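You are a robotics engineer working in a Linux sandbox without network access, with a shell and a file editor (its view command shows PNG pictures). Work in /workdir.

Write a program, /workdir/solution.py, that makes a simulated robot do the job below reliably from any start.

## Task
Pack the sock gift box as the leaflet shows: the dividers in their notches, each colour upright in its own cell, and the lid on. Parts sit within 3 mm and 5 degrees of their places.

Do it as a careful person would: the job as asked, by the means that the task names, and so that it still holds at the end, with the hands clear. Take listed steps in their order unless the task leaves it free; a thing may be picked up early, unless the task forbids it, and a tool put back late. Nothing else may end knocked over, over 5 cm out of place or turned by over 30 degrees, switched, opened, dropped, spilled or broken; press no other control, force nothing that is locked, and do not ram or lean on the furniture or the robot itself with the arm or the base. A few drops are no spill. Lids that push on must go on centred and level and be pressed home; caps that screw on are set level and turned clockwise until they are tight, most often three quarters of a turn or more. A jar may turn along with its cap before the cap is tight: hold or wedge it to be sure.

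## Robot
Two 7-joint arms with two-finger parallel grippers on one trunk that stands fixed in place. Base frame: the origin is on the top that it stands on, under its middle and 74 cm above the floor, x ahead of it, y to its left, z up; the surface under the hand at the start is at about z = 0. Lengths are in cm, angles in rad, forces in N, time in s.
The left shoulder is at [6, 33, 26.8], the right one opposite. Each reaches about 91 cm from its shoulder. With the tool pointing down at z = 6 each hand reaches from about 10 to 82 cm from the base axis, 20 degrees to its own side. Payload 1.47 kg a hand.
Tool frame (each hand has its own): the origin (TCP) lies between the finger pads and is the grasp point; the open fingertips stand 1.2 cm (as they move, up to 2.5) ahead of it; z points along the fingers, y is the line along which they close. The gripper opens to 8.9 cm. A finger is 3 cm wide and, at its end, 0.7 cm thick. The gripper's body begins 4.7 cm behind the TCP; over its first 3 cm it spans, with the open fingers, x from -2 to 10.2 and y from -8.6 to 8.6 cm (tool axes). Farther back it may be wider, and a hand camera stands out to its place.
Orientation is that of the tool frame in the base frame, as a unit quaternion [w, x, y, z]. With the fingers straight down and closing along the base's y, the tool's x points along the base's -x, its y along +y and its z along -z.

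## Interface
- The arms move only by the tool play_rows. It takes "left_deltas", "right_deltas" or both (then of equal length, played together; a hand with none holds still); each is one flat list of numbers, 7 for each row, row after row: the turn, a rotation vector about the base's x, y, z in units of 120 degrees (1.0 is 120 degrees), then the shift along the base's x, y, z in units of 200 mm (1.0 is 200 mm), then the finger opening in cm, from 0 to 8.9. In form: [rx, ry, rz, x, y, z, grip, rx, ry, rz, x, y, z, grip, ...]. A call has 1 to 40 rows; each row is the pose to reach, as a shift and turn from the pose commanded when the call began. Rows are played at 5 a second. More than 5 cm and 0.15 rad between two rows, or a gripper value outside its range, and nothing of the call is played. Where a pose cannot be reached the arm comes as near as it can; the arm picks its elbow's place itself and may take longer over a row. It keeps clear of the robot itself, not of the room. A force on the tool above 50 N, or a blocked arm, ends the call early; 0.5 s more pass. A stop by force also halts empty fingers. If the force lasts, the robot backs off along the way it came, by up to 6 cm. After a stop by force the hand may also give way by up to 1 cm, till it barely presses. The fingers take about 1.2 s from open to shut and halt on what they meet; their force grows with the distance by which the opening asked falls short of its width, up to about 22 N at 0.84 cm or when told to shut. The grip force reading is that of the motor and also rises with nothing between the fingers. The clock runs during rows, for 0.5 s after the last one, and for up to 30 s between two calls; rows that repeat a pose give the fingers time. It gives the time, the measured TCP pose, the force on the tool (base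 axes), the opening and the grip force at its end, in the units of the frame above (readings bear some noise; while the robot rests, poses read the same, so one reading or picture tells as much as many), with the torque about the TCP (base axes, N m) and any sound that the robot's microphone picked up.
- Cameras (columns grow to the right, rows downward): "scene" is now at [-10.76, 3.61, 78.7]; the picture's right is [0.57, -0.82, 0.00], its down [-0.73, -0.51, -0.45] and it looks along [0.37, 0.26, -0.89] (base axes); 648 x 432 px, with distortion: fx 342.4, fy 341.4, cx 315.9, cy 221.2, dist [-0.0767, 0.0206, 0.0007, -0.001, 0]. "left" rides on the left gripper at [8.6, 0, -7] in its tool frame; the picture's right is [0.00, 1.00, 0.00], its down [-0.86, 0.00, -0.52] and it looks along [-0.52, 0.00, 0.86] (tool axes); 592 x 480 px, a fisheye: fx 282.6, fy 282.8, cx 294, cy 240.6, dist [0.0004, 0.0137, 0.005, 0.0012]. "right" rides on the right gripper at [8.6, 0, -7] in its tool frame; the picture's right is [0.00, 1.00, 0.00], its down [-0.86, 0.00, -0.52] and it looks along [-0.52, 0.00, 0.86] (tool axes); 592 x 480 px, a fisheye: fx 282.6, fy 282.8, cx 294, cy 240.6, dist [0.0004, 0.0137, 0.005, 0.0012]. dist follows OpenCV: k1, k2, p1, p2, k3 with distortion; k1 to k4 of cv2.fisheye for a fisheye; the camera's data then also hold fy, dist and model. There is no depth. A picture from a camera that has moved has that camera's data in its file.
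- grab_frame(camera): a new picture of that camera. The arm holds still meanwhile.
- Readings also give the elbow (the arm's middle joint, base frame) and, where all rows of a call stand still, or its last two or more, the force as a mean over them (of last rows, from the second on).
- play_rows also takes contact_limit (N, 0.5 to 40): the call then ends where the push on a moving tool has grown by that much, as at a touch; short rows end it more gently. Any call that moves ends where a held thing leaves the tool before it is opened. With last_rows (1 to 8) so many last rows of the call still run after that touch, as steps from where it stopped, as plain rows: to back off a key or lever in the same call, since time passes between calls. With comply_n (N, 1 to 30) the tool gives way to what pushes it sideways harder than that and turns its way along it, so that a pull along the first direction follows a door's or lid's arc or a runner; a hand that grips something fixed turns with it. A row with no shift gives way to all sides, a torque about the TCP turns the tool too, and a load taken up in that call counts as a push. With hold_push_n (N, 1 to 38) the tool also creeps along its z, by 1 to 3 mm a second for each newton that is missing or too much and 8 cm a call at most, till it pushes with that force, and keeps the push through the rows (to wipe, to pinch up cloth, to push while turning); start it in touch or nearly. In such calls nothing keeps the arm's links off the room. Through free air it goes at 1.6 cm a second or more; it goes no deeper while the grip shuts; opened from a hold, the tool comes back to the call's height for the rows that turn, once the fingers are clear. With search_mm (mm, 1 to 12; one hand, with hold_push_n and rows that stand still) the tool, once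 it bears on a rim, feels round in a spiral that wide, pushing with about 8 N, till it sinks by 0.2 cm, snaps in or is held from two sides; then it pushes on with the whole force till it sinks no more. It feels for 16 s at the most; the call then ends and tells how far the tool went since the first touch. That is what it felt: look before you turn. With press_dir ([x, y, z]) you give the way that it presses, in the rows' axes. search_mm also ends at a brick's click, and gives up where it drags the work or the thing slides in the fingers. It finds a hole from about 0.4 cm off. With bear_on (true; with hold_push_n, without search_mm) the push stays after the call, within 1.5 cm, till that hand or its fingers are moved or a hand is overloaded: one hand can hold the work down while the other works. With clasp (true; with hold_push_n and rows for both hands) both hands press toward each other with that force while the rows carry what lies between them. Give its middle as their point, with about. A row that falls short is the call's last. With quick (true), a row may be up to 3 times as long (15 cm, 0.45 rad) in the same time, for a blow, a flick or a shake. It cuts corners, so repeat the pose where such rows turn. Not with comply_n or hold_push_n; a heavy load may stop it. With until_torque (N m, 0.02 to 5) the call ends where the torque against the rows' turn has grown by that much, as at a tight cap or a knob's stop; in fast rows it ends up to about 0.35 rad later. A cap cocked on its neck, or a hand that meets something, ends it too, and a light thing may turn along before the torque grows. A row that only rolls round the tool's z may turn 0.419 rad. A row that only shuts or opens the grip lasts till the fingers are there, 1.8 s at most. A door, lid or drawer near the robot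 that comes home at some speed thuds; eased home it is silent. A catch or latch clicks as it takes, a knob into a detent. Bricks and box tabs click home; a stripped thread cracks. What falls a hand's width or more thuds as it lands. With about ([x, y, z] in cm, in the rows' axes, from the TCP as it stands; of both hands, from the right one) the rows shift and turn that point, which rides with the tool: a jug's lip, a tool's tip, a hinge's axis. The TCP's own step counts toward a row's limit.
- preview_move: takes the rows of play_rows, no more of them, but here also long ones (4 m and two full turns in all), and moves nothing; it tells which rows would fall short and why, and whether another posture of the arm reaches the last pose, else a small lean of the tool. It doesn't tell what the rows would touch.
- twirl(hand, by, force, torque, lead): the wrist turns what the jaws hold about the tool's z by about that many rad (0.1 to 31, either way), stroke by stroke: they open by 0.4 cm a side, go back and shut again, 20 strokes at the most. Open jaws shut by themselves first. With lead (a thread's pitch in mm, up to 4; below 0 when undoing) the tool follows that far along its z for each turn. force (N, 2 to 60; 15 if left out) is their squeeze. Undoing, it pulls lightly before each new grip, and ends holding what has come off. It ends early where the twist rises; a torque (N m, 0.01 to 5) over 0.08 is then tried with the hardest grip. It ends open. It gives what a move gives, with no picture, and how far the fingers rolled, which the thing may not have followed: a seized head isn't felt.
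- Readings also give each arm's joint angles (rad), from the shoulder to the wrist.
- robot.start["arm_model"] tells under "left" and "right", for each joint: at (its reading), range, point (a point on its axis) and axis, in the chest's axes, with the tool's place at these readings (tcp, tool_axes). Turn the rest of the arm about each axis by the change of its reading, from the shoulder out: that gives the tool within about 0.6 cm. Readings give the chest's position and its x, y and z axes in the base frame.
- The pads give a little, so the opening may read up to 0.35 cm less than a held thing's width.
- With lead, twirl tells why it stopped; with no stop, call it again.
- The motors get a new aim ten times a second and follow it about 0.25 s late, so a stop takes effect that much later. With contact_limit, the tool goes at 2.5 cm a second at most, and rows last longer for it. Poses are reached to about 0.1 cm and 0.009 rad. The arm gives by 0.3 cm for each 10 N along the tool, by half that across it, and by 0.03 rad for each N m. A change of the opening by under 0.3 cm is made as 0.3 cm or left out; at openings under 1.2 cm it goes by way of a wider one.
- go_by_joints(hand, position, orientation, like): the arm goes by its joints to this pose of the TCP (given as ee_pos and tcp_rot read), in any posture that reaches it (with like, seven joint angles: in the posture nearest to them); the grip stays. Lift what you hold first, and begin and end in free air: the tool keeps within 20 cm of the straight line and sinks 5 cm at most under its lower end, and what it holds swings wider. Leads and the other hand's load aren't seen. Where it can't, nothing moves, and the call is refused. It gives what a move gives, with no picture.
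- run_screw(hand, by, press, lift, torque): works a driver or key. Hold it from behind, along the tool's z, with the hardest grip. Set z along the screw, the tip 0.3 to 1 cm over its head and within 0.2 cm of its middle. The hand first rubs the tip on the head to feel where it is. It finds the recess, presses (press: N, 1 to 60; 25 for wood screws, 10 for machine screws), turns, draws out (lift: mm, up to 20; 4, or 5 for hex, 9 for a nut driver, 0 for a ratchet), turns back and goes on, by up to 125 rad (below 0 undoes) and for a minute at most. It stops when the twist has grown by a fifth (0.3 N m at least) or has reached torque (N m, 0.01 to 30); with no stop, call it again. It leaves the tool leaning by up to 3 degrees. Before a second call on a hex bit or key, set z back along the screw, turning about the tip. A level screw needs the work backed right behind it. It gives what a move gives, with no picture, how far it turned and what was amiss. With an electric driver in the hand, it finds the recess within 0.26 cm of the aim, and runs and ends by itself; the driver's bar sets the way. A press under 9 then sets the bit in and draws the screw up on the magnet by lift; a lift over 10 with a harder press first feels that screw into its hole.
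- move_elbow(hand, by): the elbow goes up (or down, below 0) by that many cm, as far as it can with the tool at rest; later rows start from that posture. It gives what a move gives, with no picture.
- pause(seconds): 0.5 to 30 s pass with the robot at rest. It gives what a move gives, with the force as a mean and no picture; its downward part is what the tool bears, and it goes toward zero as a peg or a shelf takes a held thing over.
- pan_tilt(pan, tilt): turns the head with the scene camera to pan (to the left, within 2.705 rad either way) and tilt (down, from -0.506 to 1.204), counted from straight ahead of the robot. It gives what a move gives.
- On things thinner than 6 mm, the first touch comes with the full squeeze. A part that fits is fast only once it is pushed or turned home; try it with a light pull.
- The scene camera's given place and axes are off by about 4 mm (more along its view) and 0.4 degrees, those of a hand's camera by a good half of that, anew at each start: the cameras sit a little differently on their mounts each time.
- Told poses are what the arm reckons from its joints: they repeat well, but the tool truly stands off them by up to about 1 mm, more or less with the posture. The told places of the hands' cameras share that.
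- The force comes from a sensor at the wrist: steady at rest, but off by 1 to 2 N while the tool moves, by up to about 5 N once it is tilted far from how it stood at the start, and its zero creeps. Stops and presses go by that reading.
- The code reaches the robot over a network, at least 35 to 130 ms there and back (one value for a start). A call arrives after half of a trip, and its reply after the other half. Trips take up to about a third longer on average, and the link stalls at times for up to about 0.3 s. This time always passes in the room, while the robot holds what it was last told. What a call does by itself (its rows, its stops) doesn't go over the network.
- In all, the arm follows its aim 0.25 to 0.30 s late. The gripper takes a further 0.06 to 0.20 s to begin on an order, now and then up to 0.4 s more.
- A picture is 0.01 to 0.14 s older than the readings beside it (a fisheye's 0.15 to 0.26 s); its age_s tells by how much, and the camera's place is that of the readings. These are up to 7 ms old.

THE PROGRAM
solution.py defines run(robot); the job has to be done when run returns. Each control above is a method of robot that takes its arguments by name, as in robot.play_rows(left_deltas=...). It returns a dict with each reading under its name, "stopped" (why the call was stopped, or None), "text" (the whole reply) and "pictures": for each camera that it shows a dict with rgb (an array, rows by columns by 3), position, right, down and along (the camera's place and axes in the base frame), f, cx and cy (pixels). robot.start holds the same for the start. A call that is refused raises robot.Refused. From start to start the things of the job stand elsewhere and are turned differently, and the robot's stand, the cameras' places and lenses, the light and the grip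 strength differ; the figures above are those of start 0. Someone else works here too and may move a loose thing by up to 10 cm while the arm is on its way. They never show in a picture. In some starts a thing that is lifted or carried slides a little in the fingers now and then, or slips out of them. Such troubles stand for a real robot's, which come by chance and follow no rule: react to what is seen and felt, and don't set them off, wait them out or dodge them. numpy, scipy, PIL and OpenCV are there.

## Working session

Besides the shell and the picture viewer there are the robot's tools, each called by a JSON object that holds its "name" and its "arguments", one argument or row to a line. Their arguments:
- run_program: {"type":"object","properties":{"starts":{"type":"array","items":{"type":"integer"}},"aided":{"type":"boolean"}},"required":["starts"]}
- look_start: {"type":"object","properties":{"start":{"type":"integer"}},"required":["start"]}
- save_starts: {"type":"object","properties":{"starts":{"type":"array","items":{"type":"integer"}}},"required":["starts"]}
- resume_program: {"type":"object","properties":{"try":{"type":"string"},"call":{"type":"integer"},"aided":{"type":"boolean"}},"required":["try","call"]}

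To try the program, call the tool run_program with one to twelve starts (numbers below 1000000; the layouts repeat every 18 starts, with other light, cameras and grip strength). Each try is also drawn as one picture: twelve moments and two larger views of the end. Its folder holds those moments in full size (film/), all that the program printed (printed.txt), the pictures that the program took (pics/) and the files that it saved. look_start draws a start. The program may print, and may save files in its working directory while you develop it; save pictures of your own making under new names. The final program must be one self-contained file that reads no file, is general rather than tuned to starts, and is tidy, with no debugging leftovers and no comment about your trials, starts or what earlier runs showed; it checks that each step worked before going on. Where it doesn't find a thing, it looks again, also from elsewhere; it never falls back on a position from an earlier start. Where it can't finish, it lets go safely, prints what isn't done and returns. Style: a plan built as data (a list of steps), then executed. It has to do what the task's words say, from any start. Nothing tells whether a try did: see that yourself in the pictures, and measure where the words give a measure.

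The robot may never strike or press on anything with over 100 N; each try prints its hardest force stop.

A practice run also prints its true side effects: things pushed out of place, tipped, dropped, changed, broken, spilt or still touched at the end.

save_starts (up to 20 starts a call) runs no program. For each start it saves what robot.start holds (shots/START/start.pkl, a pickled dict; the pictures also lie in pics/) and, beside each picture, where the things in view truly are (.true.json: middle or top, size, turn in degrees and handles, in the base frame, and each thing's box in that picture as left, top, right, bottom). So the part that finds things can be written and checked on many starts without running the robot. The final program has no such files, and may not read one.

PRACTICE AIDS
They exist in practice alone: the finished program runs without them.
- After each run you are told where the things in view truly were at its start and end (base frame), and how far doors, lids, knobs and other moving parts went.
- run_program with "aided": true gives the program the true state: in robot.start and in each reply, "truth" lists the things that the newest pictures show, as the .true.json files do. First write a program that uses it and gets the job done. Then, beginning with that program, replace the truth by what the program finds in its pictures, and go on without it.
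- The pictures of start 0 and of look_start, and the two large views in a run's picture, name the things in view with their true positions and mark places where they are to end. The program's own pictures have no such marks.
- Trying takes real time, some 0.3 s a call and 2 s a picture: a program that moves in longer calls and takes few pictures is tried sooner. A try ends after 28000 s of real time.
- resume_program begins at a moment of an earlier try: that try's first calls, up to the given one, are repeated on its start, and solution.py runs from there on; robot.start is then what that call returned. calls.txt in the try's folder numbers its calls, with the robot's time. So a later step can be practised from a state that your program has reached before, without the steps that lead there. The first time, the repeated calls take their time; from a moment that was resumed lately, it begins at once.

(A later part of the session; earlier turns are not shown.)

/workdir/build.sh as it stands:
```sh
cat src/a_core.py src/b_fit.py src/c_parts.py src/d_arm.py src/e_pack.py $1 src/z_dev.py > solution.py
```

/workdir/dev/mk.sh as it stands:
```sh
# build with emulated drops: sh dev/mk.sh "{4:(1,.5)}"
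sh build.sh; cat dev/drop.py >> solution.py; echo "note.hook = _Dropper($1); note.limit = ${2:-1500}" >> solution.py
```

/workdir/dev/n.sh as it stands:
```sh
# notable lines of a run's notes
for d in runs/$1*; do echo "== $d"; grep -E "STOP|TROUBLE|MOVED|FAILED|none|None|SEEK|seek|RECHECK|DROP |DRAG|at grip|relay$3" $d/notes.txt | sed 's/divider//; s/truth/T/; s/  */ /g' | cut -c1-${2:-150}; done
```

{"name": "run_program", "arguments": {
  "starts": [72,73,74,75,76,77,78,79,80,81,82,83],
  "aided": true
}}

```text
start 72: the program ran to its end; ended at 748 s after 387 calls; force stops 0; side effects: none; picture: runs/036_start72/film.png
truly, at the start (base frame, cm): sock box middle [24.7, 30.0, 2.2], turned -92.0 degrees; long divider middle [22.4, 62.0, 3.1], turned -57.0 degrees; short divider middle [13.9, 56.4, 3.1], turned -57.0 degrees; short divider middle [16.7, 58.3, 3.1], turned -57.0 degrees; short divider middle [19.6, 60.1, 3.1], turned -57.0 degrees; red sock roll middle [33.8, -7.6, 3.1], turned -63.0 degrees; orange sock roll middle [18.1, -6.3, 3.1], turned -25.0 degrees; yellow sock roll middle [38.0, 1.1, 3.1], turned 19.0 degrees; green sock roll middle [11.6, 21.7, 3.1], turned 77.0 degrees; white sock roll middle [26.2, 11.9, 3.1], turned 93.0 degrees; blue sock roll middle [39.0, 12.3, 3.1], turned 144.0 degrees; pink sock roll middle [16.8, 4.1, 3.1], turned 166.0 degrees; purple sock roll middle [25.2, 3.9, 3.1], turned -109.0 degrees; sock box lid middle [40.7, 31.1, 3.2], turned -89.0 degrees; slotted block middle [18.1, 59.2, 1.2], turned -57.0 degrees; taped stock carton middle [58.0, -21.0, 6.5], turned -88.0 degrees
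truly, at the end (base frame, cm): sock box middle [23.7, 29.7, 2.2], turned -93.0 degrees; long divider middle [23.8, 29.7, 2.3], turned -93.0 degrees; short divider middle [24.1, 35.6, 2.3], turned 176.0 degrees; short divider middle [23.8, 29.8, 2.3], turned 177.0 degrees; short divider middle [23.4, 24.0, 2.3], turned 177.0 degrees; red sock roll middle [27.2, 38.3, 3.5], turned -36.0 degrees; orange sock roll middle [26.8, 32.5, 3.5], turned -14.0 degrees; yellow sock roll middle [26.4, 26.7, 3.5], turned 46.0 degrees; green sock roll middle [26.2, 20.9, 3.5], turned 150.0 degrees; white sock roll middle [21.3, 38.6, 3.5], turned 165.0 degrees; blue sock roll middle [21.0, 32.8, 3.5], turned 171.0 degrees; pink sock roll middle [20.6, 27.0, 3.5], turned 163.0 degrees; purple sock roll middle [20.3, 21.2, 3.5], turned -97.0 degrees; sock box lid middle [23.8, 29.8, 6.2], turned -93.0 degrees; slotted block middle [18.1, 59.1, 1.2], turned -56.0 degrees; taped stock carton middle [58.0, -21.0, 6.5], turned -88.0 degrees
The box is packed and closed.
cpu 40

start 73: the program ran to its end; ended at 803 s after 459 calls; force stops 0; side effects: none; picture: runs/036_start73/film.png
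truly, at the start (base frame, cm): sock box middle [26.8, 31.5, 2.2], turned -91.0 degrees; long divider middle [27.1, 57.1, 3.1], turned -115.0 degrees; short divider middle [17.9, 61.4, 3.1], turned -115.0 degrees; short divider middle [21.0, 60.0, 3.1], turned -115.0 degrees; short divider middle [24.1, 58.6, 3.1], turned -115.0 degrees; red sock roll middle [33.0, -8.9, 3.1], turned -94.0 degrees; orange sock roll middle [20.0, -5.8, 3.1], turned -44.0 degrees; yellow sock roll middle [38.2, -0.3, 3.1], turned -9.0 degrees; green sock roll middle [18.9, 12.7, 3.1], turned 27.0 degrees; white sock roll middle [30.0, 11.9, 3.1], turned 106.0 degrees; blue sock roll middle [46.9, 13.5, 3.1], turned 145.0 degrees; pink sock roll middle [10.8, 3.6, 3.1], turned -171.0 degrees; purple sock roll middle [28.7, 3.5, 3.1], turned -104.0 degrees; sock box lid middle [43.3, 34.2, 3.2], turned -97.0 degrees; taped stock carton middle [58.0, -21.0, 6.5], turned -88.0 degrees; slotted block middle [22.5, 59.3, 1.2], turned -115.0 degrees
truly, at the end (base frame, cm): sock box middle [25.3, 32.1, 2.2], turned -91.0 degrees; long divider middle [25.3, 32.1, 2.3], turned -91.0 degrees; short divider middle [25.5, 37.9, 2.3], turned 179.0 degrees; short divider middle [25.4, 32.1, 2.3], turned 179.0 degrees; short divider middle [25.2, 26.3, 2.3], turned 179.0 degrees; red sock roll middle [28.3, 40.8, 3.5], turned 26.0 degrees; orange sock roll middle [28.2, 34.9, 3.5], turned -75.0 degrees; yellow sock roll middle [28.2, 29.3, 3.5], turned 5.0 degrees; green sock roll middle [28.1, 23.4, 3.5], turned 26.0 degrees; white sock roll middle [22.6, 40.8, 3.5], turned -179.0 degrees; blue sock roll middle [22.5, 35.0, 3.5], turned 100.0 degrees; pink sock roll middle [22.3, 29.4,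 3.5], turned 128.0 degrees; purple sock roll middle [22.3, 23.5, 3.5], turned -89.0 degrees; sock box lid middle [25.4, 32.1, 6.2], turned -91.0 degrees; slotted block middle [22.5, 59.3, 1.2], turned -115.0 degrees; taped stock carton middle [58.0, -21.0, 6.5], turned -88.0 degrees
The box is packed and closed.
cpu 43

start 74: the program ran to its end; ended at 759 s after 388 calls; force stops 0; side effects: none; picture: runs/036_start74/film.png
truly, at the start (base frame, cm): sock box middle [22.9, 26.6, 2.2], turned -79.0 degrees; long divider middle [37.7, 56.5, 3.1], turned -90.0 degrees; short divider middle [27.5, 56.5, 3.1], turned -90.0 degrees; short divider middle [30.9, 56.5, 3.1], turned -90.0 degrees; short divider middle [34.3, 56.5, 3.1], turned -90.0 degrees; red sock roll middle [39.7, -10.8, 3.1], turned -105.0 degrees; orange sock roll middle [25.5, -13.0, 3.1], turned -80.0 degrees; yellow sock roll middle [40.3, -2.3, 3.1], turned 14.0 degrees; green sock roll middle [16.9, 8.9, 3.1], turned 74.0 degrees; white sock roll middle [30.4, 7.5, 3.1], turned 98.0 degrees; blue sock roll middle [38.8, 6.5, 3.1], turned 161.0 degrees; pink sock roll middle [11.8, -1.3, 3.1], turned -153.0 degrees; purple sock roll middle [23.6, -4.4, 3.1], turned -151.0 degrees; sock box lid middle [42.3, 26.2, 3.2], turned -93.0 degrees; leaflet middle [62.4, 25.0, 13.3], turned -90.0 degrees; taped stock carton middle [58.0, -26.0, 6.5], turned -88.0 degrees
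truly, at the end (base frame, cm): sock box middle [24.0, 26.8, 2.2], turned -79.0 degrees; long divider middle [24.0, 26.8, 2.3], turned -79.0 degrees; short divider middle [23.0, 32.5, 2.3], turned -169.0 degrees; short divider middle [25.1, 21.1, 2.3], turned -169.0 degrees; short divider middle [24.1, 26.8, 2.3], turned 11.0 degrees; red sock roll middle [25.3, 35.9, 3.5], turned 41.0 degrees; orange sock roll middle [26.3, 30.2, 3.5], turned -54.0 degrees; yellow sock roll middle [27.4, 24.5, 3.5], turned 40.0 degrees; green sock roll middle [28.5, 18.9, 3.5], turned 70.0 degrees; white sock roll middle [19.4, 34.7, 3.5], turned 154.0 degrees; blue sock roll middle [20.6, 29.2, 3.5], turned -174.0 degrees; pink sock roll middle [21.7, 23.5, 3.5], turned 174.0 degrees; purple sock roll middle [22.8, 17.8, 3.5], turned -140.0 degrees; sock box lid middle [24.0, 26.7, 6.2], turned -79.0 degrees; slotted block middle [32.6, 56.5, 1.2], turned -90.0 degrees; taped stock carton middle [58.0, -26.0, 6.5], turned -88.0 degrees
The box is packed and closed.
cpu 34

start 75: the program ran to its end; ended at 792 s after 389 calls; force stops 0; side effects: none; picture: runs/036_start75/film.png
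truly, at the start (base frame, cm): sock box middle [23.2, 15.5, 2.2], turned -95.0 degrees; long divider middle [35.5, 44.6, 3.1], turned -92.0 degrees; short divider middle [25.3, 44.9, 3.1], turned -92.0 degrees; short divider middle [28.7, 44.8, 3.1], turned -92.0 degrees; short divider middle [32.1, 44.7, 3.1], turned -92.0 degrees; red sock roll middle [37.0, -20.8, 3.1], turned -75.0 degrees; orange sock roll middle [9.0, -8.1, 3.1], turned -51.0 degrees; yellow sock roll middle [40.1, -12.5, 3.1], turned 22.0 degrees; green sock roll middle [21.1, -2.5, 3.1], turned 43.0 degrees; white sock roll middle [29.9, -1.4, 3.1], turned 96.0 degrees; blue sock roll middle [42.1, -1.3, 3.1], turned 170.0 degrees; pink sock roll middle [21.3, -12.9, 3.1], turned 169.0 degrees; purple sock roll middle [30.0, -12.8, 3.1], turned -115.0 degrees; sock box lid middle [40.4, 17.7, 3.2], turned -91.0 degrees; leaflet middle [60.6, 12.4, 13.3], turned -90.0 degrees; taped stock carton middle [58.0, -36.0, 6.5], turned -88.0 degrees
truly, at the end (base frame, cm): sock box middle [22.3, 15.5, 2.2], turned -95.0 degrees; long divider middle [22.3, 15.5, 2.3], turned -95.0 degrees; short divider middle [22.8, 21.3, 2.3], turned 175.0 degrees; short divider middle [22.2, 15.6, 2.3], turned 175.0 degrees; short divider middle [21.8, 9.7, 2.3], turned 175.0 degrees; red sock roll middle [26.0, 23.8, 3.5], turned -35.0 degrees; orange sock roll middle [25.5, 18.2, 3.5], turned -72.0 degrees; yellow sock roll middle [24.9, 12.4, 3.5], turned 28.0 degrees; green sock roll middle [24.4, 6.6, 3.5], turned 37.0 degrees; white sock roll middle [20.2, 24.4, 3.5], turned 121.0 degrees; blue sock roll middle [19.7, 18.6, 3.5], turned 74.0 degrees; pink sock roll middle [19.2, 12.9, 3.5], turned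 -167.0 degrees; purple sock roll middle [18.6, 7.0, 3.5], turned -75.0 degrees; sock box lid middle [22.3, 15.4, 6.2], turned -95.0 degrees; taped stock carton middle [58.0, -36.0, 6.5], turned -88.0 degrees; slotted block middle [30.4, 44.7, 1.2], turned -92.0 degrees
The box is packed and closed.
cpu 41

start 76: the program ran to its end; ended at 741 s after 353 calls; force stops 0; side effects: none; picture: runs/036_start76/film.png
truly, at the start (base frame, cm): sock box middle [25.5, 20.0, 2.2], turned -90.0 degrees; long divider middle [23.4, 45.3, 3.1], turned -72.0 degrees; short divider middle [13.7, 42.2, 3.1], turned -72.0 degrees; short divider middle [17.0, 43.2, 3.1], turned -72.0 degrees; short divider middle [20.2, 44.3, 3.1], turned -72.0 degrees; red sock roll middle [30.4, -15.7, 3.1], turned -75.0 degrees; orange sock roll middle [21.1, -14.2, 3.1], turned -61.0 degrees; yellow sock roll middle [45.9, -3.4, 3.1], turned -8.0 degrees; green sock roll middle [11.8, 1.7, 3.1], turned 17.0 degrees; white sock roll middle [26.4, 2.1, 3.1], turned 125.0 degrees; blue sock roll middle [44.6, 8.3, 3.1], turned 142.0 degrees; pink sock roll middle [21.8, -5.9, 3.1], turned -171.0 degrees; purple sock roll middle [35.1, -8.0, 3.1], turned -114.0 degrees; sock box lid middle [42.2, 27.2, 3.2], turned -97.0 degrees; leaflet middle [62.6, 16.7, 13.3], turned -90.0 degrees; slotted block middle [18.6, 43.7, 1.2], turned -72.0 degrees
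truly, at the end (base frame, cm): sock box middle [24.6, 19.6, 2.2], turned -89.0 degrees; long divider middle [24.7, 19.6, 2.3], turned -89.0 degrees; short divider middle [24.6, 25.4, 2.3], turned -180.0 degrees; short divider middle [24.7, 19.6, 2.3], turned -179.0 degrees; short divider middle [24.7, 13.7, 2.3], turned -179.0 degrees; red sock roll middle [27.5, 28.4, 3.5], turned -44.0 degrees; orange sock roll middle [27.5, 22.6, 3.5], turned -30.0 degrees; yellow sock roll middle [27.6, 16.8, 3.5], turned -68.0 degrees; green sock roll middle [27.6, 11.0, 3.5], turned -43.0 degrees; white sock roll middle [21.6, 28.3, 3.5], turned 140.0 degrees; blue sock roll middle [21.7, 22.5, 3.5], turned 171.0 degrees; pink sock roll middle [21.8, 16.7, 3.5], turned -155.0 degrees; purple sock roll middle [21.9, 10.9, 3.5], turned -84.0 degrees; sock box lid middle [24.7, 19.5, 6.2], turned -89.0 degrees; slotted block middle [18.6, 43.7, 1.2], turned -72.0 degrees; taped stock carton middle [58.0, -31.0, 6.5], turned -88.0 degrees
The box is packed and closed.
cpu 37

start 77: the program ran to its end; ended at 925 s after 549 calls; force stops 0; side effects: none; picture: runs/036_start77/film.png
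truly, at the start (base frame, cm): sock box middle [26.6, 31.3, 2.2], turned -91.0 degrees; long divider middle [38.3, 61.4, 3.1], turned -87.0 degrees; short divider middle [28.1, 60.9, 3.1], turned -87.0 degrees; short divider middle [31.5, 61.0, 3.1], turned -87.0 degrees; short divider middle [34.9, 61.2, 3.1], turned -87.0 degrees; red sock roll middle [34.5, -4.4, 3.1], turned -105.0 degrees; orange sock roll middle [24.3, -4.9, 3.1], turned -23.0 degrees; yellow sock roll middle [47.5, 3.9, 3.1], turned -15.0 degrees; green sock roll middle [10.6, 15.4, 3.1], turned 30.0 degrees; white sock roll middle [26.8, 11.7, 3.1], turned 98.0 degrees; blue sock roll middle [40.7, 13.7, 3.1], turned 123.0 degrees; pink sock roll middle [15.9, 3.2, 3.1], turned 155.0 degrees; purple sock roll middle [37.0, 5.3, 3.1], turned -126.0 degrees; sock box lid middle [42.5, 32.0, 3.2], turned -90.0 degrees; leaflet middle [61.0, 29.9, 13.3], turned -90.0 degrees; slotted block middle [33.2, 61.1, 1.2], turned -87.0 degrees
truly, at the end (base frame, cm): sock box middle [25.8, 31.8, 2.2], turned -91.0 degrees; long divider middle [25.7, 31.8, 2.3], turned -90.0 degrees; short divider middle [25.9, 37.6, 2.3], turned 179.0 degrees; short divider middle [25.7, 26.0, 2.3], turned 180.0 degrees; short divider middle [25.8, 31.8, 2.3], turned 0.0 degrees; red sock roll middle [28.8, 40.5, 3.5], turned -21.0 degrees; orange sock roll middle [28.7, 34.7, 3.5], turned 3.0 degrees; yellow sock roll middle [28.7, 28.9, 3.5], turned 15.0 degrees; green sock roll middle [28.6, 23.0, 3.5], turned 27.0 degrees; white sock roll middle [23.0, 40.6, 3.5], turned 171.0 degrees; blue sock roll middle [23.0, 34.7, 3.5], turned 66.0 degrees; pink sock roll middle [22.8, 29.0, 3.5], turned 139.0 degrees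; purple sock roll middle [22.7, 23.1, 3.5], turned -112.0 degrees; sock box lid middle [25.8, 31.7, 6.2], turned -91.0 degrees; slotted block middle [33.3, 61.1, 1.2], turned -88.0 degrees; taped stock carton middle [58.0, -21.0, 6.5], turned -88.0 degrees
The box is packed and closed.
cpu 48

start 78: the program ran to its end; ended at 831 s after 400 calls; force stops 0; side effects: none; picture: runs/036_start78/film.png
truly, at the start (base frame, cm): sock box middle [24.2, 20.1, 2.2], turned -80.0 degrees; long divider middle [22.9, 46.3, 3.1], turned -126.0 degrees; short divider middle [14.7, 52.3, 3.1], turned -126.0 degrees; short divider middle [17.4, 50.3, 3.1], turned -126.0 degrees; short divider middle [20.2, 48.3, 3.1], turned -126.0 degrees; red sock roll middle [35.9, -16.5, 3.1], turned -72.0 degrees; orange sock roll middle [27.2, -14.8, 3.1], turned -59.0 degrees; yellow sock roll middle [47.8, -1.6, 3.1], turned 7.0 degrees; green sock roll middle [10.2, 2.8, 3.1], turned 73.0 degrees; white sock roll middle [29.5, 2.6, 3.1], turned 95.0 degrees; blue sock roll middle [43.7, 7.8, 3.1], turned 165.0 degrees; pink sock roll middle [11.9, -8.0, 3.1], turned 155.0 degrees; purple sock roll middle [30.0, -5.6, 3.1], turned -105.0 degrees; sock box lid middle [42.3, 25.3, 3.2], turned -90.0 degrees; leaflet middle [61.9, 18.4, 13.3], turned -91.0 degrees; slotted block middle [18.8, 49.3, 1.2], turned -126.0 degrees
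truly, at the end (base frame, cm): sock box middle [24.0, 20.4, 2.2], turned -81.0 degrees; long divider middle [24.0, 20.4, 2.3], turned 99.0 degrees; short divider middle [23.2, 26.1, 2.3], turned -171.0 degrees; short divider middle [24.0, 20.4, 2.3], turned -171.0 degrees; short divider middle [24.9, 14.6, 2.3], turned -171.0 degrees; red sock roll middle [25.6, 29.3, 3.5], turned -63.0 degrees; orange sock roll middle [26.5, 23.7, 3.5], turned -36.0 degrees; yellow sock roll middle [27.3, 17.9, 3.5], turned -62.0 degrees; green sock roll middle [28.2, 12.2, 3.5], turned 5.0 degrees; white sock roll middle [19.9, 28.5, 3.5], turned 119.0 degrees; blue sock roll middle [20.8, 22.7, 3.5], turned -157.0 degrees; pink sock roll middle [21.6, 17.1, 3.5], turned 149.0 degrees; purple sock roll middle [22.4, 11.3, 3.5], turned -81.0 degrees; sock box lid middle [24.0, 20.3, 6.2], turned -81.0 degrees; slotted block middle [18.9, 49.3, 1.2], turned -127.0 degrees; taped stock carton middle [58.0, -31.0, 6.5], turned -88.0 degrees
The box is packed and closed.
cpu 37

start 79: the program ran to its end; ended at 754 s after 359 calls; force stops 0; side effects: none; picture: runs/036_start79/film.png
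truly, at the start (base frame, cm): sock box middle [25.0, 21.0, 2.2], turned -97.0 degrees; long divider middle [22.0, 49.5, 3.1], turned -53.0 degrees; short divider middle [14.0, 43.3, 3.1], turned -53.0 degrees; short divider middle [16.6, 45.3, 3.1], turned -53.0 degrees; short divider middle [19.3, 47.4, 3.1], turned -53.0 degrees; red sock roll middle [33.0, -14.2, 3.1], turned -95.0 degrees; orange sock roll middle [21.9, -14.0, 3.1], turned -79.0 degrees; yellow sock roll middle [45.8, -7.0, 3.1], turned 2.0 degrees; green sock roll middle [21.1, 2.8, 3.1], turned 58.0 degrees; white sock roll middle [29.5, 2.0, 3.1], turned 93.0 degrees; blue sock roll middle [42.7, 1.7, 3.1], turned 121.0 degrees; pink sock roll middle [14.0, -6.6, 3.1], turned -143.0 degrees; purple sock roll middle [30.0, -6.5, 3.1], turned -121.0 degrees; sock box lid middle [41.9, 20.9, 3.2], turned -93.0 degrees; leaflet middle [61.3, 20.3, 13.3], turned -90.0 degrees; slotted block middle [18.0, 46.4, 1.2], turned -53.0 degrees
truly, at the end (base frame, cm): sock box middle [23.8, 20.5, 2.2], turned -97.0 degrees; long divider middle [23.8, 20.5, 2.3], turned -97.0 degrees; short divider middle [23.1, 14.7, 2.3], turned 173.0 degrees; short divider middle [23.8, 20.5, 2.3], turned 173.0 degrees; short divider middle [24.5, 26.3, 2.3], turned 173.0 degrees; red sock roll middle [27.8, 28.8, 3.5], turned -56.0 degrees; orange sock roll middle [27.1, 23.0, 3.5], turned -55.0 degrees; yellow sock roll middle [26.4, 17.3, 3.5], turned 24.0 degrees; green sock roll middle [25.7, 11.4, 3.5], turned 51.0 degrees; white sock roll middle [22.0, 29.6, 3.5], turned 117.0 degrees; blue sock roll middle [21.4, 23.7, 3.5], turned 114.0 degrees; pink sock roll middle [20.6, 17.9, 3.5], turned -151.0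 degrees; purple sock roll middle [20.0, 12.2, 3.5], turned -98.0 degrees; sock box lid middle [23.8, 20.5, 6.2], turned -97.0 degrees; slotted block middle [18.1, 46.4, 1.2], turned -53.0 degrees; taped stock carton middle [58.0, -31.0, 6.5], turned -88.0 degrees
The box is packed and closed.
cpu 38

start 80: the program ran to its end; ended at 752 s after 368 calls; force stops 0; side effects: none; picture: runs/036_start80/film.png
truly, at the start (base frame, cm): sock box middle [25.2, 23.9, 2.2], turned -90.0 degrees; long divider middle [24.5, 52.2, 3.1], turned -111.0 degrees; short divider middle [15.0, 55.8, 3.1], turned -111.0 degrees; short divider middle [18.2, 54.6, 3.1], turned -111.0 degrees; short divider middle [21.4, 53.4, 3.1], turned -111.0 degrees; red sock roll middle [36.5, -10.5, 3.1], turned -94.0 degrees; orange sock roll middle [17.3, -13.4, 3.1], turned -69.0 degrees; yellow sock roll middle [43.8, -1.4, 3.1], turned -4.0 degrees; green sock roll middle [11.9, 10.5, 3.1], turned 69.0 degrees; white sock roll middle [24.5, 6.5, 3.1], turned 94.0 degrees; blue sock roll middle [44.4, 12.5, 3.1], turned 119.0 degrees; pink sock roll middle [32.2, 6.7, 3.1], turned -173.0 degrees; purple sock roll middle [26.7, -4.9, 3.1], turned -97.0 degrees; sock box lid middle [40.9, 31.9, 3.2], turned -87.0 degrees; leaflet middle [60.6, 18.8, 13.3], turned -89.0 degrees; slotted block middle [19.8, 54.0, 1.2], turned -111.0 degrees
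truly, at the end (base frame, cm): sock box middle [24.1, 23.6, 2.2], turned -90.0 degrees; long divider middle [24.1, 23.6, 2.3], turned 90.0 degrees; short divider middle [24.1, 29.4, 2.3], turned 180.0 degrees; short divider middle [24.2, 23.6, 2.3], turned 180.0 degrees; short divider middle [24.1, 17.7, 2.3], turned 180.0 degrees; red sock roll middle [27.1, 32.3, 3.5], turned -64.0 degrees; orange sock roll middle [27.0, 26.4, 3.5], turned -39.0 degrees; yellow sock roll middle [27.0, 20.7, 3.5], turned -50.0 degrees; green sock roll middle [26.9, 14.9, 3.5], turned 53.0 degrees; white sock roll middle [21.2, 32.4, 3.5], turned 124.0 degrees; blue sock roll middle [21.2, 26.5, 3.5], turned 165.0 degrees; pink sock roll middle [21.1, 20.7, 3.5], turned -159.0 degrees; purple sock roll middle [21.1, 14.9, 3.5], turned -82.0 degrees; sock box lid middle [24.1, 23.6, 6.2], turned -90.0 degrees; slotted block middle [19.7, 54.0, 1.2], turned -111.0 degrees; taped stock carton middle [58.0, -26.0, 6.5], turned -88.0 degrees
The box is packed and closed.
cpu 39

start 81: the program ran to its end; ended at 802 s after 388 calls; force stops 0; side effects: none; picture: runs/036_start81/film.png
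truly, at the start (base frame, cm): sock box middle [24.8, 21.5, 2.2], turned -92.0 degrees; long divider middle [33.2, 49.3, 3.1], turned -117.0 degrees; short divider middle [24.0, 53.9, 3.1], turned -117.0 degrees; short divider middle [27.1, 52.3, 3.1], turned -117.0 degrees; short divider middle [30.1, 50.8, 3.1], turned -117.0 degrees; red sock roll middle [30.3, -16.5, 3.1], turned -116.0 degrees; orange sock roll middle [19.0, -14.9, 3.1], turned -44.0 degrees; yellow sock roll middle [38.8, -6.8, 3.1], turned 6.0 degrees; green sock roll middle [21.8, 3.0, 3.1], turned 62.0 degrees; white sock roll middle [30.0, 1.5, 3.1], turned 98.0 degrees; blue sock roll middle [41.7, 1.5, 3.1], turned 149.0 degrees; pink sock roll middle [18.4, -6.0, 3.1], turned -131.0 degrees; purple sock roll middle [27.7, -7.8, 3.1], turned -108.0 degrees; sock box lid middle [41.8, 19.9, 3.2], turned -83.0 degrees; slotted block middle [28.6, 51.6, 1.2], turned -117.0 degrees; gift box middle [60.0, 71.0, 14.0], turned -82.0 degrees
truly, at the end (base frame, cm): sock box middle [23.9, 21.5, 2.2], turned -91.0 degrees; long divider middle [24.0, 21.5, 2.3], turned -91.0 degrees; short divider middle [24.1, 27.2, 2.3], turned 179.0 degrees; short divider middle [24.0, 21.5, 2.3], turned 179.0 degrees; short divider middle [23.8, 15.6, 2.3], turned 179.0 degrees; red sock roll middle [27.0, 30.1, 3.5], turned -80.0 degrees; orange sock roll middle [27.0, 24.4, 3.5], turned -14.0 degrees; yellow sock roll middle [26.8, 18.5, 3.5], turned 34.0 degrees; green sock roll middle [26.6, 12.7, 3.5], turned 62.0 degrees; white sock roll middle [21.2, 30.3, 3.5], turned 115.0 degrees; blue sock roll middle [21.2, 24.5, 3.5], turned 148.0 degrees; pink sock roll middle [20.9, 18.6, 3.5], turned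 -122.0 degrees; purple sock roll middle [20.9, 12.8, 3.5], turned -79.0 degrees; sock box lid middle [23.9, 21.4, 6.2], turned -92.0 degrees; slotted block middle [28.6, 51.6, 1.2], turned -116.0 degrees; taped stock carton middle [58.0, -31.0, 6.5], turned -88.0 degrees
The box is packed and closed.
cpu 44

start 82: the program ran to its end; ended at 761 s after 366 calls; force stops 0; side effects: none; picture: runs/036_start82/film.png
truly, at the start (base frame, cm): sock box middle [26.2, 20.3, 2.2], turned -98.0 degrees; long divider middle [37.6, 52.2, 3.1], turned -66.0 degrees; short divider middle [28.3, 48.0, 3.1], turned -66.0 degrees; short divider middle [31.4, 49.4, 3.1], turned -66.0 degrees; short divider middle [34.5, 50.8, 3.1], turned -66.0 degrees; red sock roll middle [33.5, -16.0, 3.1], turned -91.0 degrees; orange sock roll middle [12.4, -12.4, 3.1], turned -42.0 degrees; yellow sock roll middle [43.1, -8.2, 3.1], turned -1.0 degrees; green sock roll middle [10.4, 3.4, 3.1], turned 72.0 degrees; white sock roll middle [26.7, 1.9, 3.1], turned 95.0 degrees; blue sock roll middle [42.6, 2.5, 3.1], turned 173.0 degrees; pink sock roll middle [22.3, -5.3, 3.1], turned 167.0 degrees; purple sock roll middle [30.3, -6.9, 3.1], turned -138.0 degrees; sock box lid middle [42.6, 20.8, 3.2], turned -90.0 degrees; leaflet middle [61.3, 21.7, 13.3], turned -88.0 degrees; slotted block middle [33.0, 50.1, 1.2], turned -66.0 degrees
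truly, at the end (base frame, cm): sock box middle [25.3, 20.0, 2.2], turned -98.0 degrees; long divider middle [25.3, 20.0, 2.3], turned -98.0 degrees; short divider middle [26.1, 25.7, 2.3], turned 172.0 degrees; short divider middle [25.3, 20.0, 2.3], turned 172.0 degrees; short divider middle [24.6, 14.2, 2.3], turned 172.0 degrees; red sock roll middle [29.4, 28.2, 3.5], turned -54.0 degrees; orange sock roll middle [28.6, 22.5, 3.5], turned -35.0 degrees; yellow sock roll middle [27.8, 16.7, 3.5], turned 36.0 degrees; green sock roll middle [27.0, 10.9, 3.5], turned 109.0 degrees; white sock roll middle [23.7, 29.1, 3.5], turned 102.0 degrees; blue sock roll middle [22.9, 23.3, 3.5], turned 165.0 degrees; pink sock roll middle [22.1, 17.5, 3.5], turned 175.0 degrees; purple sock roll middle [21.3, 11.7, 3.5], turned -117.0 degrees; sock box lid middle [25.4, 19.9, 6.2], turned -98.0 degrees; taped stock carton middle [58.0, -31.0, 6.5], turned -88.0 degrees; slotted block middle [32.9, 50.1, 1.2], turned -66.0 degrees
The box is packed and closed.
cpu 36

start 83: the program ran to its end; ended at 812 s after 381 calls; force stops 0; side effects: none; picture: runs/036_start83/film.png
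truly, at the start (base frame, cm): sock box middle [22.2, 21.9, 2.2], turned -80.0 degrees; long divider middle [25.8, 50.7, 3.1], turned -105.0 degrees; short divider middle [16.0, 53.4, 3.1], turned -105.0 degrees; short divider middle [19.2, 52.5, 3.1], turned -105.0 degrees; short divider middle [22.5, 51.6, 3.1], turned -105.0 degrees; red sock roll middle [33.5, -15.6, 3.1], turned -114.0 degrees; orange sock roll middle [9.8, -2.6, 3.1], turned -10.0 degrees; yellow sock roll middle [46.2, 4.7, 3.1], turned -15.0 degrees; green sock roll middle [21.8, 3.0, 3.1], turned 28.0 degrees; white sock roll middle [30.4, 4.1, 3.1], turned 94.0 degrees; blue sock roll middle [45.7, 12.9, 3.1], turned 131.0 degrees; pink sock roll middle [19.0, -5.1, 3.1], turned 177.0 degrees; purple sock roll middle [35.6, -3.6, 3.1], turned -138.0 degrees; sock box lid middle [40.1, 30.6, 3.2], turned -92.0 degrees; taped stock carton middle [58.0, -31.0, 6.5], turned -88.0 degrees; slotted block middle [20.9, 52.1, 1.2], turned -105.0 degrees
truly, at the end (base frame, cm): sock box middle [23.7, 21.1, 2.2], turned -80.0 degrees; long divider middle [23.8, 21.1, 2.3], turned 100.0 degrees; short divider middle [22.8, 26.8, 2.3], turned -170.0 degrees; short divider middle [23.8, 21.1, 2.3], turned -170.0 degrees; short divider middle [24.7, 15.4, 2.3], turned -170.0 degrees; red sock roll middle [25.2, 30.2, 3.5], turned -75.0 degrees; orange sock roll middle [26.2, 24.5, 3.5], turned -45.0 degrees; yellow sock roll middle [27.1, 18.7, 3.5], turned -65.0 degrees; green sock roll middle [28.0, 13.0, 3.5], turned 25.0 degrees; white sock roll middle [19.4, 29.3, 3.5], turned 119.0 degrees; blue sock roll middle [20.4, 23.5, 3.5], turned -175.0 degrees; pink sock roll middle [21.4, 17.7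, 3.5], turned -174.0 degrees; purple sock roll middle [22.3, 12.2, 3.5], turned -114.0 degrees; sock box lid middle [23.7, 21.0, 6.2], turned -81.0 degrees; slotted block middle [20.9, 52.1, 1.2], turned -105.0 degrees; taped stock carton middle [58.0, -31.0, 6.5], turned -88.0 degrees
The box is packed and closed.
cpu 41
```

```bash
cd /workdir; sh dev/n.sh 036 170 "|SLIP|SLID|LAY|DRAG"; ls dev
```

```text
== runs/036_start72
== runs/036_start73
189 red roll right cost 0.0 relay 
247 red roll right cost 0.0 relay after 10
== runs/036_start74
83 STOPPED in entry [-0.07 -0.12 0.33] 2.5256330568761545
== runs/036_start75
214 at grip None
214 TROUBLE the yellow roll is not between the fingers as expected
229 SEEK yellow roll [ 39. -13. 0.] (([ 49.34, -15.86, 3.1 ]), 0) T [([49.4, -15.8, 3.1], 19.0, 0)]
== runs/036_start76
== runs/036_start77
73 SLIP short left [31.45 63.95 11.98]
73 TROUBLE the short slipped from the fingers
95 seek 0.73 10942 [0.8 0.58]
95 SEEK short [31.56 62.01 1.14] (([31.56, 62.01, 3.04]), 0) T [([28.2, 60.9, 3.1], -87.0, 0), ([31.6, 61.9, 3.1], -87.0, 0), ([35.0, 61.2, 3.1], -87.0, 0)]
110 seek 0.71 152 [0.79 0.58 0.77 0.55]
110 SEEK short [31.6 61.99 1.06] (([31.6 , 61.99, 2.96]), 0) T [([28.2, 60.9, 3.1], -87.0, 0), ([31.6, 61.9, 3.1], -87.0, 0), ([35.0, 61.2, 3.1], -87.0, 0)]
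250 red roll right cost 0.0 relay 
308 red roll right cost 0.0 relay after 9
352 SLID [-0.13 -0. 0.6 ] 1.6 err [0.11 0.21 0.09] tilt 1 vs 1.6
354 SLID [-0.15 -0. 0.62] 0.8 err [0.02 0.11 0.06] tilt 0 vs 0.8
438 at grip None
438 TROUBLE the blue roll is not between the fingers as expected
454 SEEK blue roll [39.75 13. 0. ] (([45.19, 6.71, 3.1 ]), 0) T [([45.1, 6.7, 3.1], 127.0, 0)]
== runs/036_start78
47 SLID [-0.08 -0.01 0.55] -0.2 err [ 0.13 -0.05 -0.05] tilt 0 vs 0.2
50 SLID [-0.08 -0.02 0.52] -0.2 err [ 0.08 -0.08 -0.06] tilt 0 vs 0.2
243 SLID [ 0.02 -0. 0.5 ] 0.3 err [ 0.04 -0.06 -0.08] tilt 0 vs 0.4
245 SLID [0.01 0. 0.48] 0.6 err [ 0.05 -0.04 -0.02] tilt 0 vs 0.3
357 SLIP lid left [42.39 25.3 14.72]
357 TROUBLE the lid slipped from the fingers
375 SEEK lid [42.39 25.3 14.72] (([42.76, 25.27, 3.19]), 0) T [([42.6, 25.3, 3.2], -90.0, 0)]
389 SLID [-0.06 -0.07 0.26] 0.0 err [ 0.13 -0.03 -0.06] tilt 0 vs 0.2
391 SLID [-0.07 -0.05 0.31] -0.3 err [ 0.08 -0.06 0.12] tilt 0 vs 0.3
== runs/036_start79
110 STOPPED in entry [ 0.07 -0.12 0.29] 2.4935840136364913
== runs/036_start80
== runs/036_start81
162 SLIP red roll right [ 30.29 -16.4 12.94]
162 TROUBLE the red roll slipped from the fingers
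177 SEEK red roll [ 30.29 -16.4 12.94] (([ 30.47, -16.36, 3.1 ]), 0) T [([30.4, -16.5, 3.1], -124.0, 0)]
279 SLID [0.08 0. 0.56] 0.6 err [ 0.05 -0.06 -0.03] tilt 1 vs 0.5
281 SLID [0.02 0. 0.62] 0.8 err [ 0.03 -0.04 -0.02] tilt 0 vs 0.1
360 RECHECK red roll
== runs/036_start82
== runs/036_start83
228 TROUBLE the green roll is not where it was
242 SEEK green roll [21.25 3. 0. ] (([12.78, 7.35, 3.1 ]), 0) T [([12.8, 7.3, 3.1], 31.0, 0)]
bad.py
band.py
bd.py
bodygap.py
calls.py
drop.py
end.py
exp1.py
exp2.py
exp3.py
geo.py
kin.py
lib.py
lib0.py
m.py
mk.sh
mkd.sh
mm.py
mont.py
moves.py
n.sh
nom.py
off.py
q.py
rcache.py
reach.py
reachtest.py
rs.sh
rseek.py
slips.py
sub.py
t1.py
t2.py
t_find.py
tband.py
tbox.py
tcal.py
tcol.py
tfind.py
tlid.py
tlid2.py
tr.py
tseek.py
vseek.py
```

```bash
cd /workdir; cat dev/end.py; grep -n -B4 -A12 "RECHECK" runs/036_start81/notes.txt | cut -c1-200; ls runs/036_start81
```

```text
# judge the end state of runs from the last truth in the log
import sys,glob,pickle,numpy as np
for d in sorted(glob.glob('runs/'+sys.argv[1]+'*')):
    log=pickle.load(open(d+'/log.pkl','rb')); lean=[(i,k) for i,l in enumerate(log) if isinstance(l[2],dict) for k in l[2] if 'leant' in k or 'knock' in k]
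    if lean: print(d,lean[:3])
155-357   check (([0.  , 0.07, 0.  ]), 'err [-0.05  0.06  0.  ] tilt 0 vs 0.0')
156-360     box [0.83] [0.   0.08]
157-360     spiral 0.69 red [ 0.81 -0.2  -0.27]
158-360   check (([ 0.24, -0.14,  0.  ]), 'err [-0.1  -0.28  0.  ] tilt 0 vs 0.0')
159:360 RECHECK red roll
160-360     spiral 0.75 orange [ 0.46  0.51 -0.26]
161-360   check (([-0.09,  0.12,  0.  ]), 'err [0.07 0.05 0.  ] tilt 0 vs 0.0')
162-360     spiral 0.8 yellow [-0.04  0.84 -0.18]
163-360   check (([-0.  ,  0.05,  0.  ]), 'err [ 0.1  -0.04  0.  ] tilt 0 vs 0.0')
164-360     spiral 0.79 green [-0.7   0.27 -0.48]
165-360   check (([ 0.07, -0.07,  0.  ]), 'err [ 0.08 -0.01  0.  ] tilt 0 vs 0.0')
166-360     spiral 0.83 white [-0.19 -0.15  0.65]
167-360   check (([-0.09,  0.03,  0.  ]), 'err [0.08 0.05 0.  ] tilt 0 vs 0.0')
168-360     spiral 0.81 blue [-0.54 -0.75 -0.25]
169-360   check (([-0.09,  0.07,  0.  ]), 'err [0.02 0.05 0.  ] tilt 0 vs 0.0')
170-360     spiral 0.82 pink [ 0.26 -0.37  0.39]
171-360   check (([-0.  , -0.07,  0.  ]), 'err [ 0.08 -0.04  0.  ] tilt 0 vs 0.0')
backdrop.png
calls.txt
eyes.pkl
film
film.png
log.pkl
notes.txt
pics
printed.txt
seeks.pkl
solution.py
```

```bash
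cd /workdir; sh dev/mk.sh "[(range(4,12),3,.2),([12],1,.4)]" 1500; tail -2 solution.py
```

```text
                    return dict(rep, stopped='left the tool')
note.hook = _Dropper([(range(4,12),3,.2),([12],1,.4)]); note.limit = 1500
```

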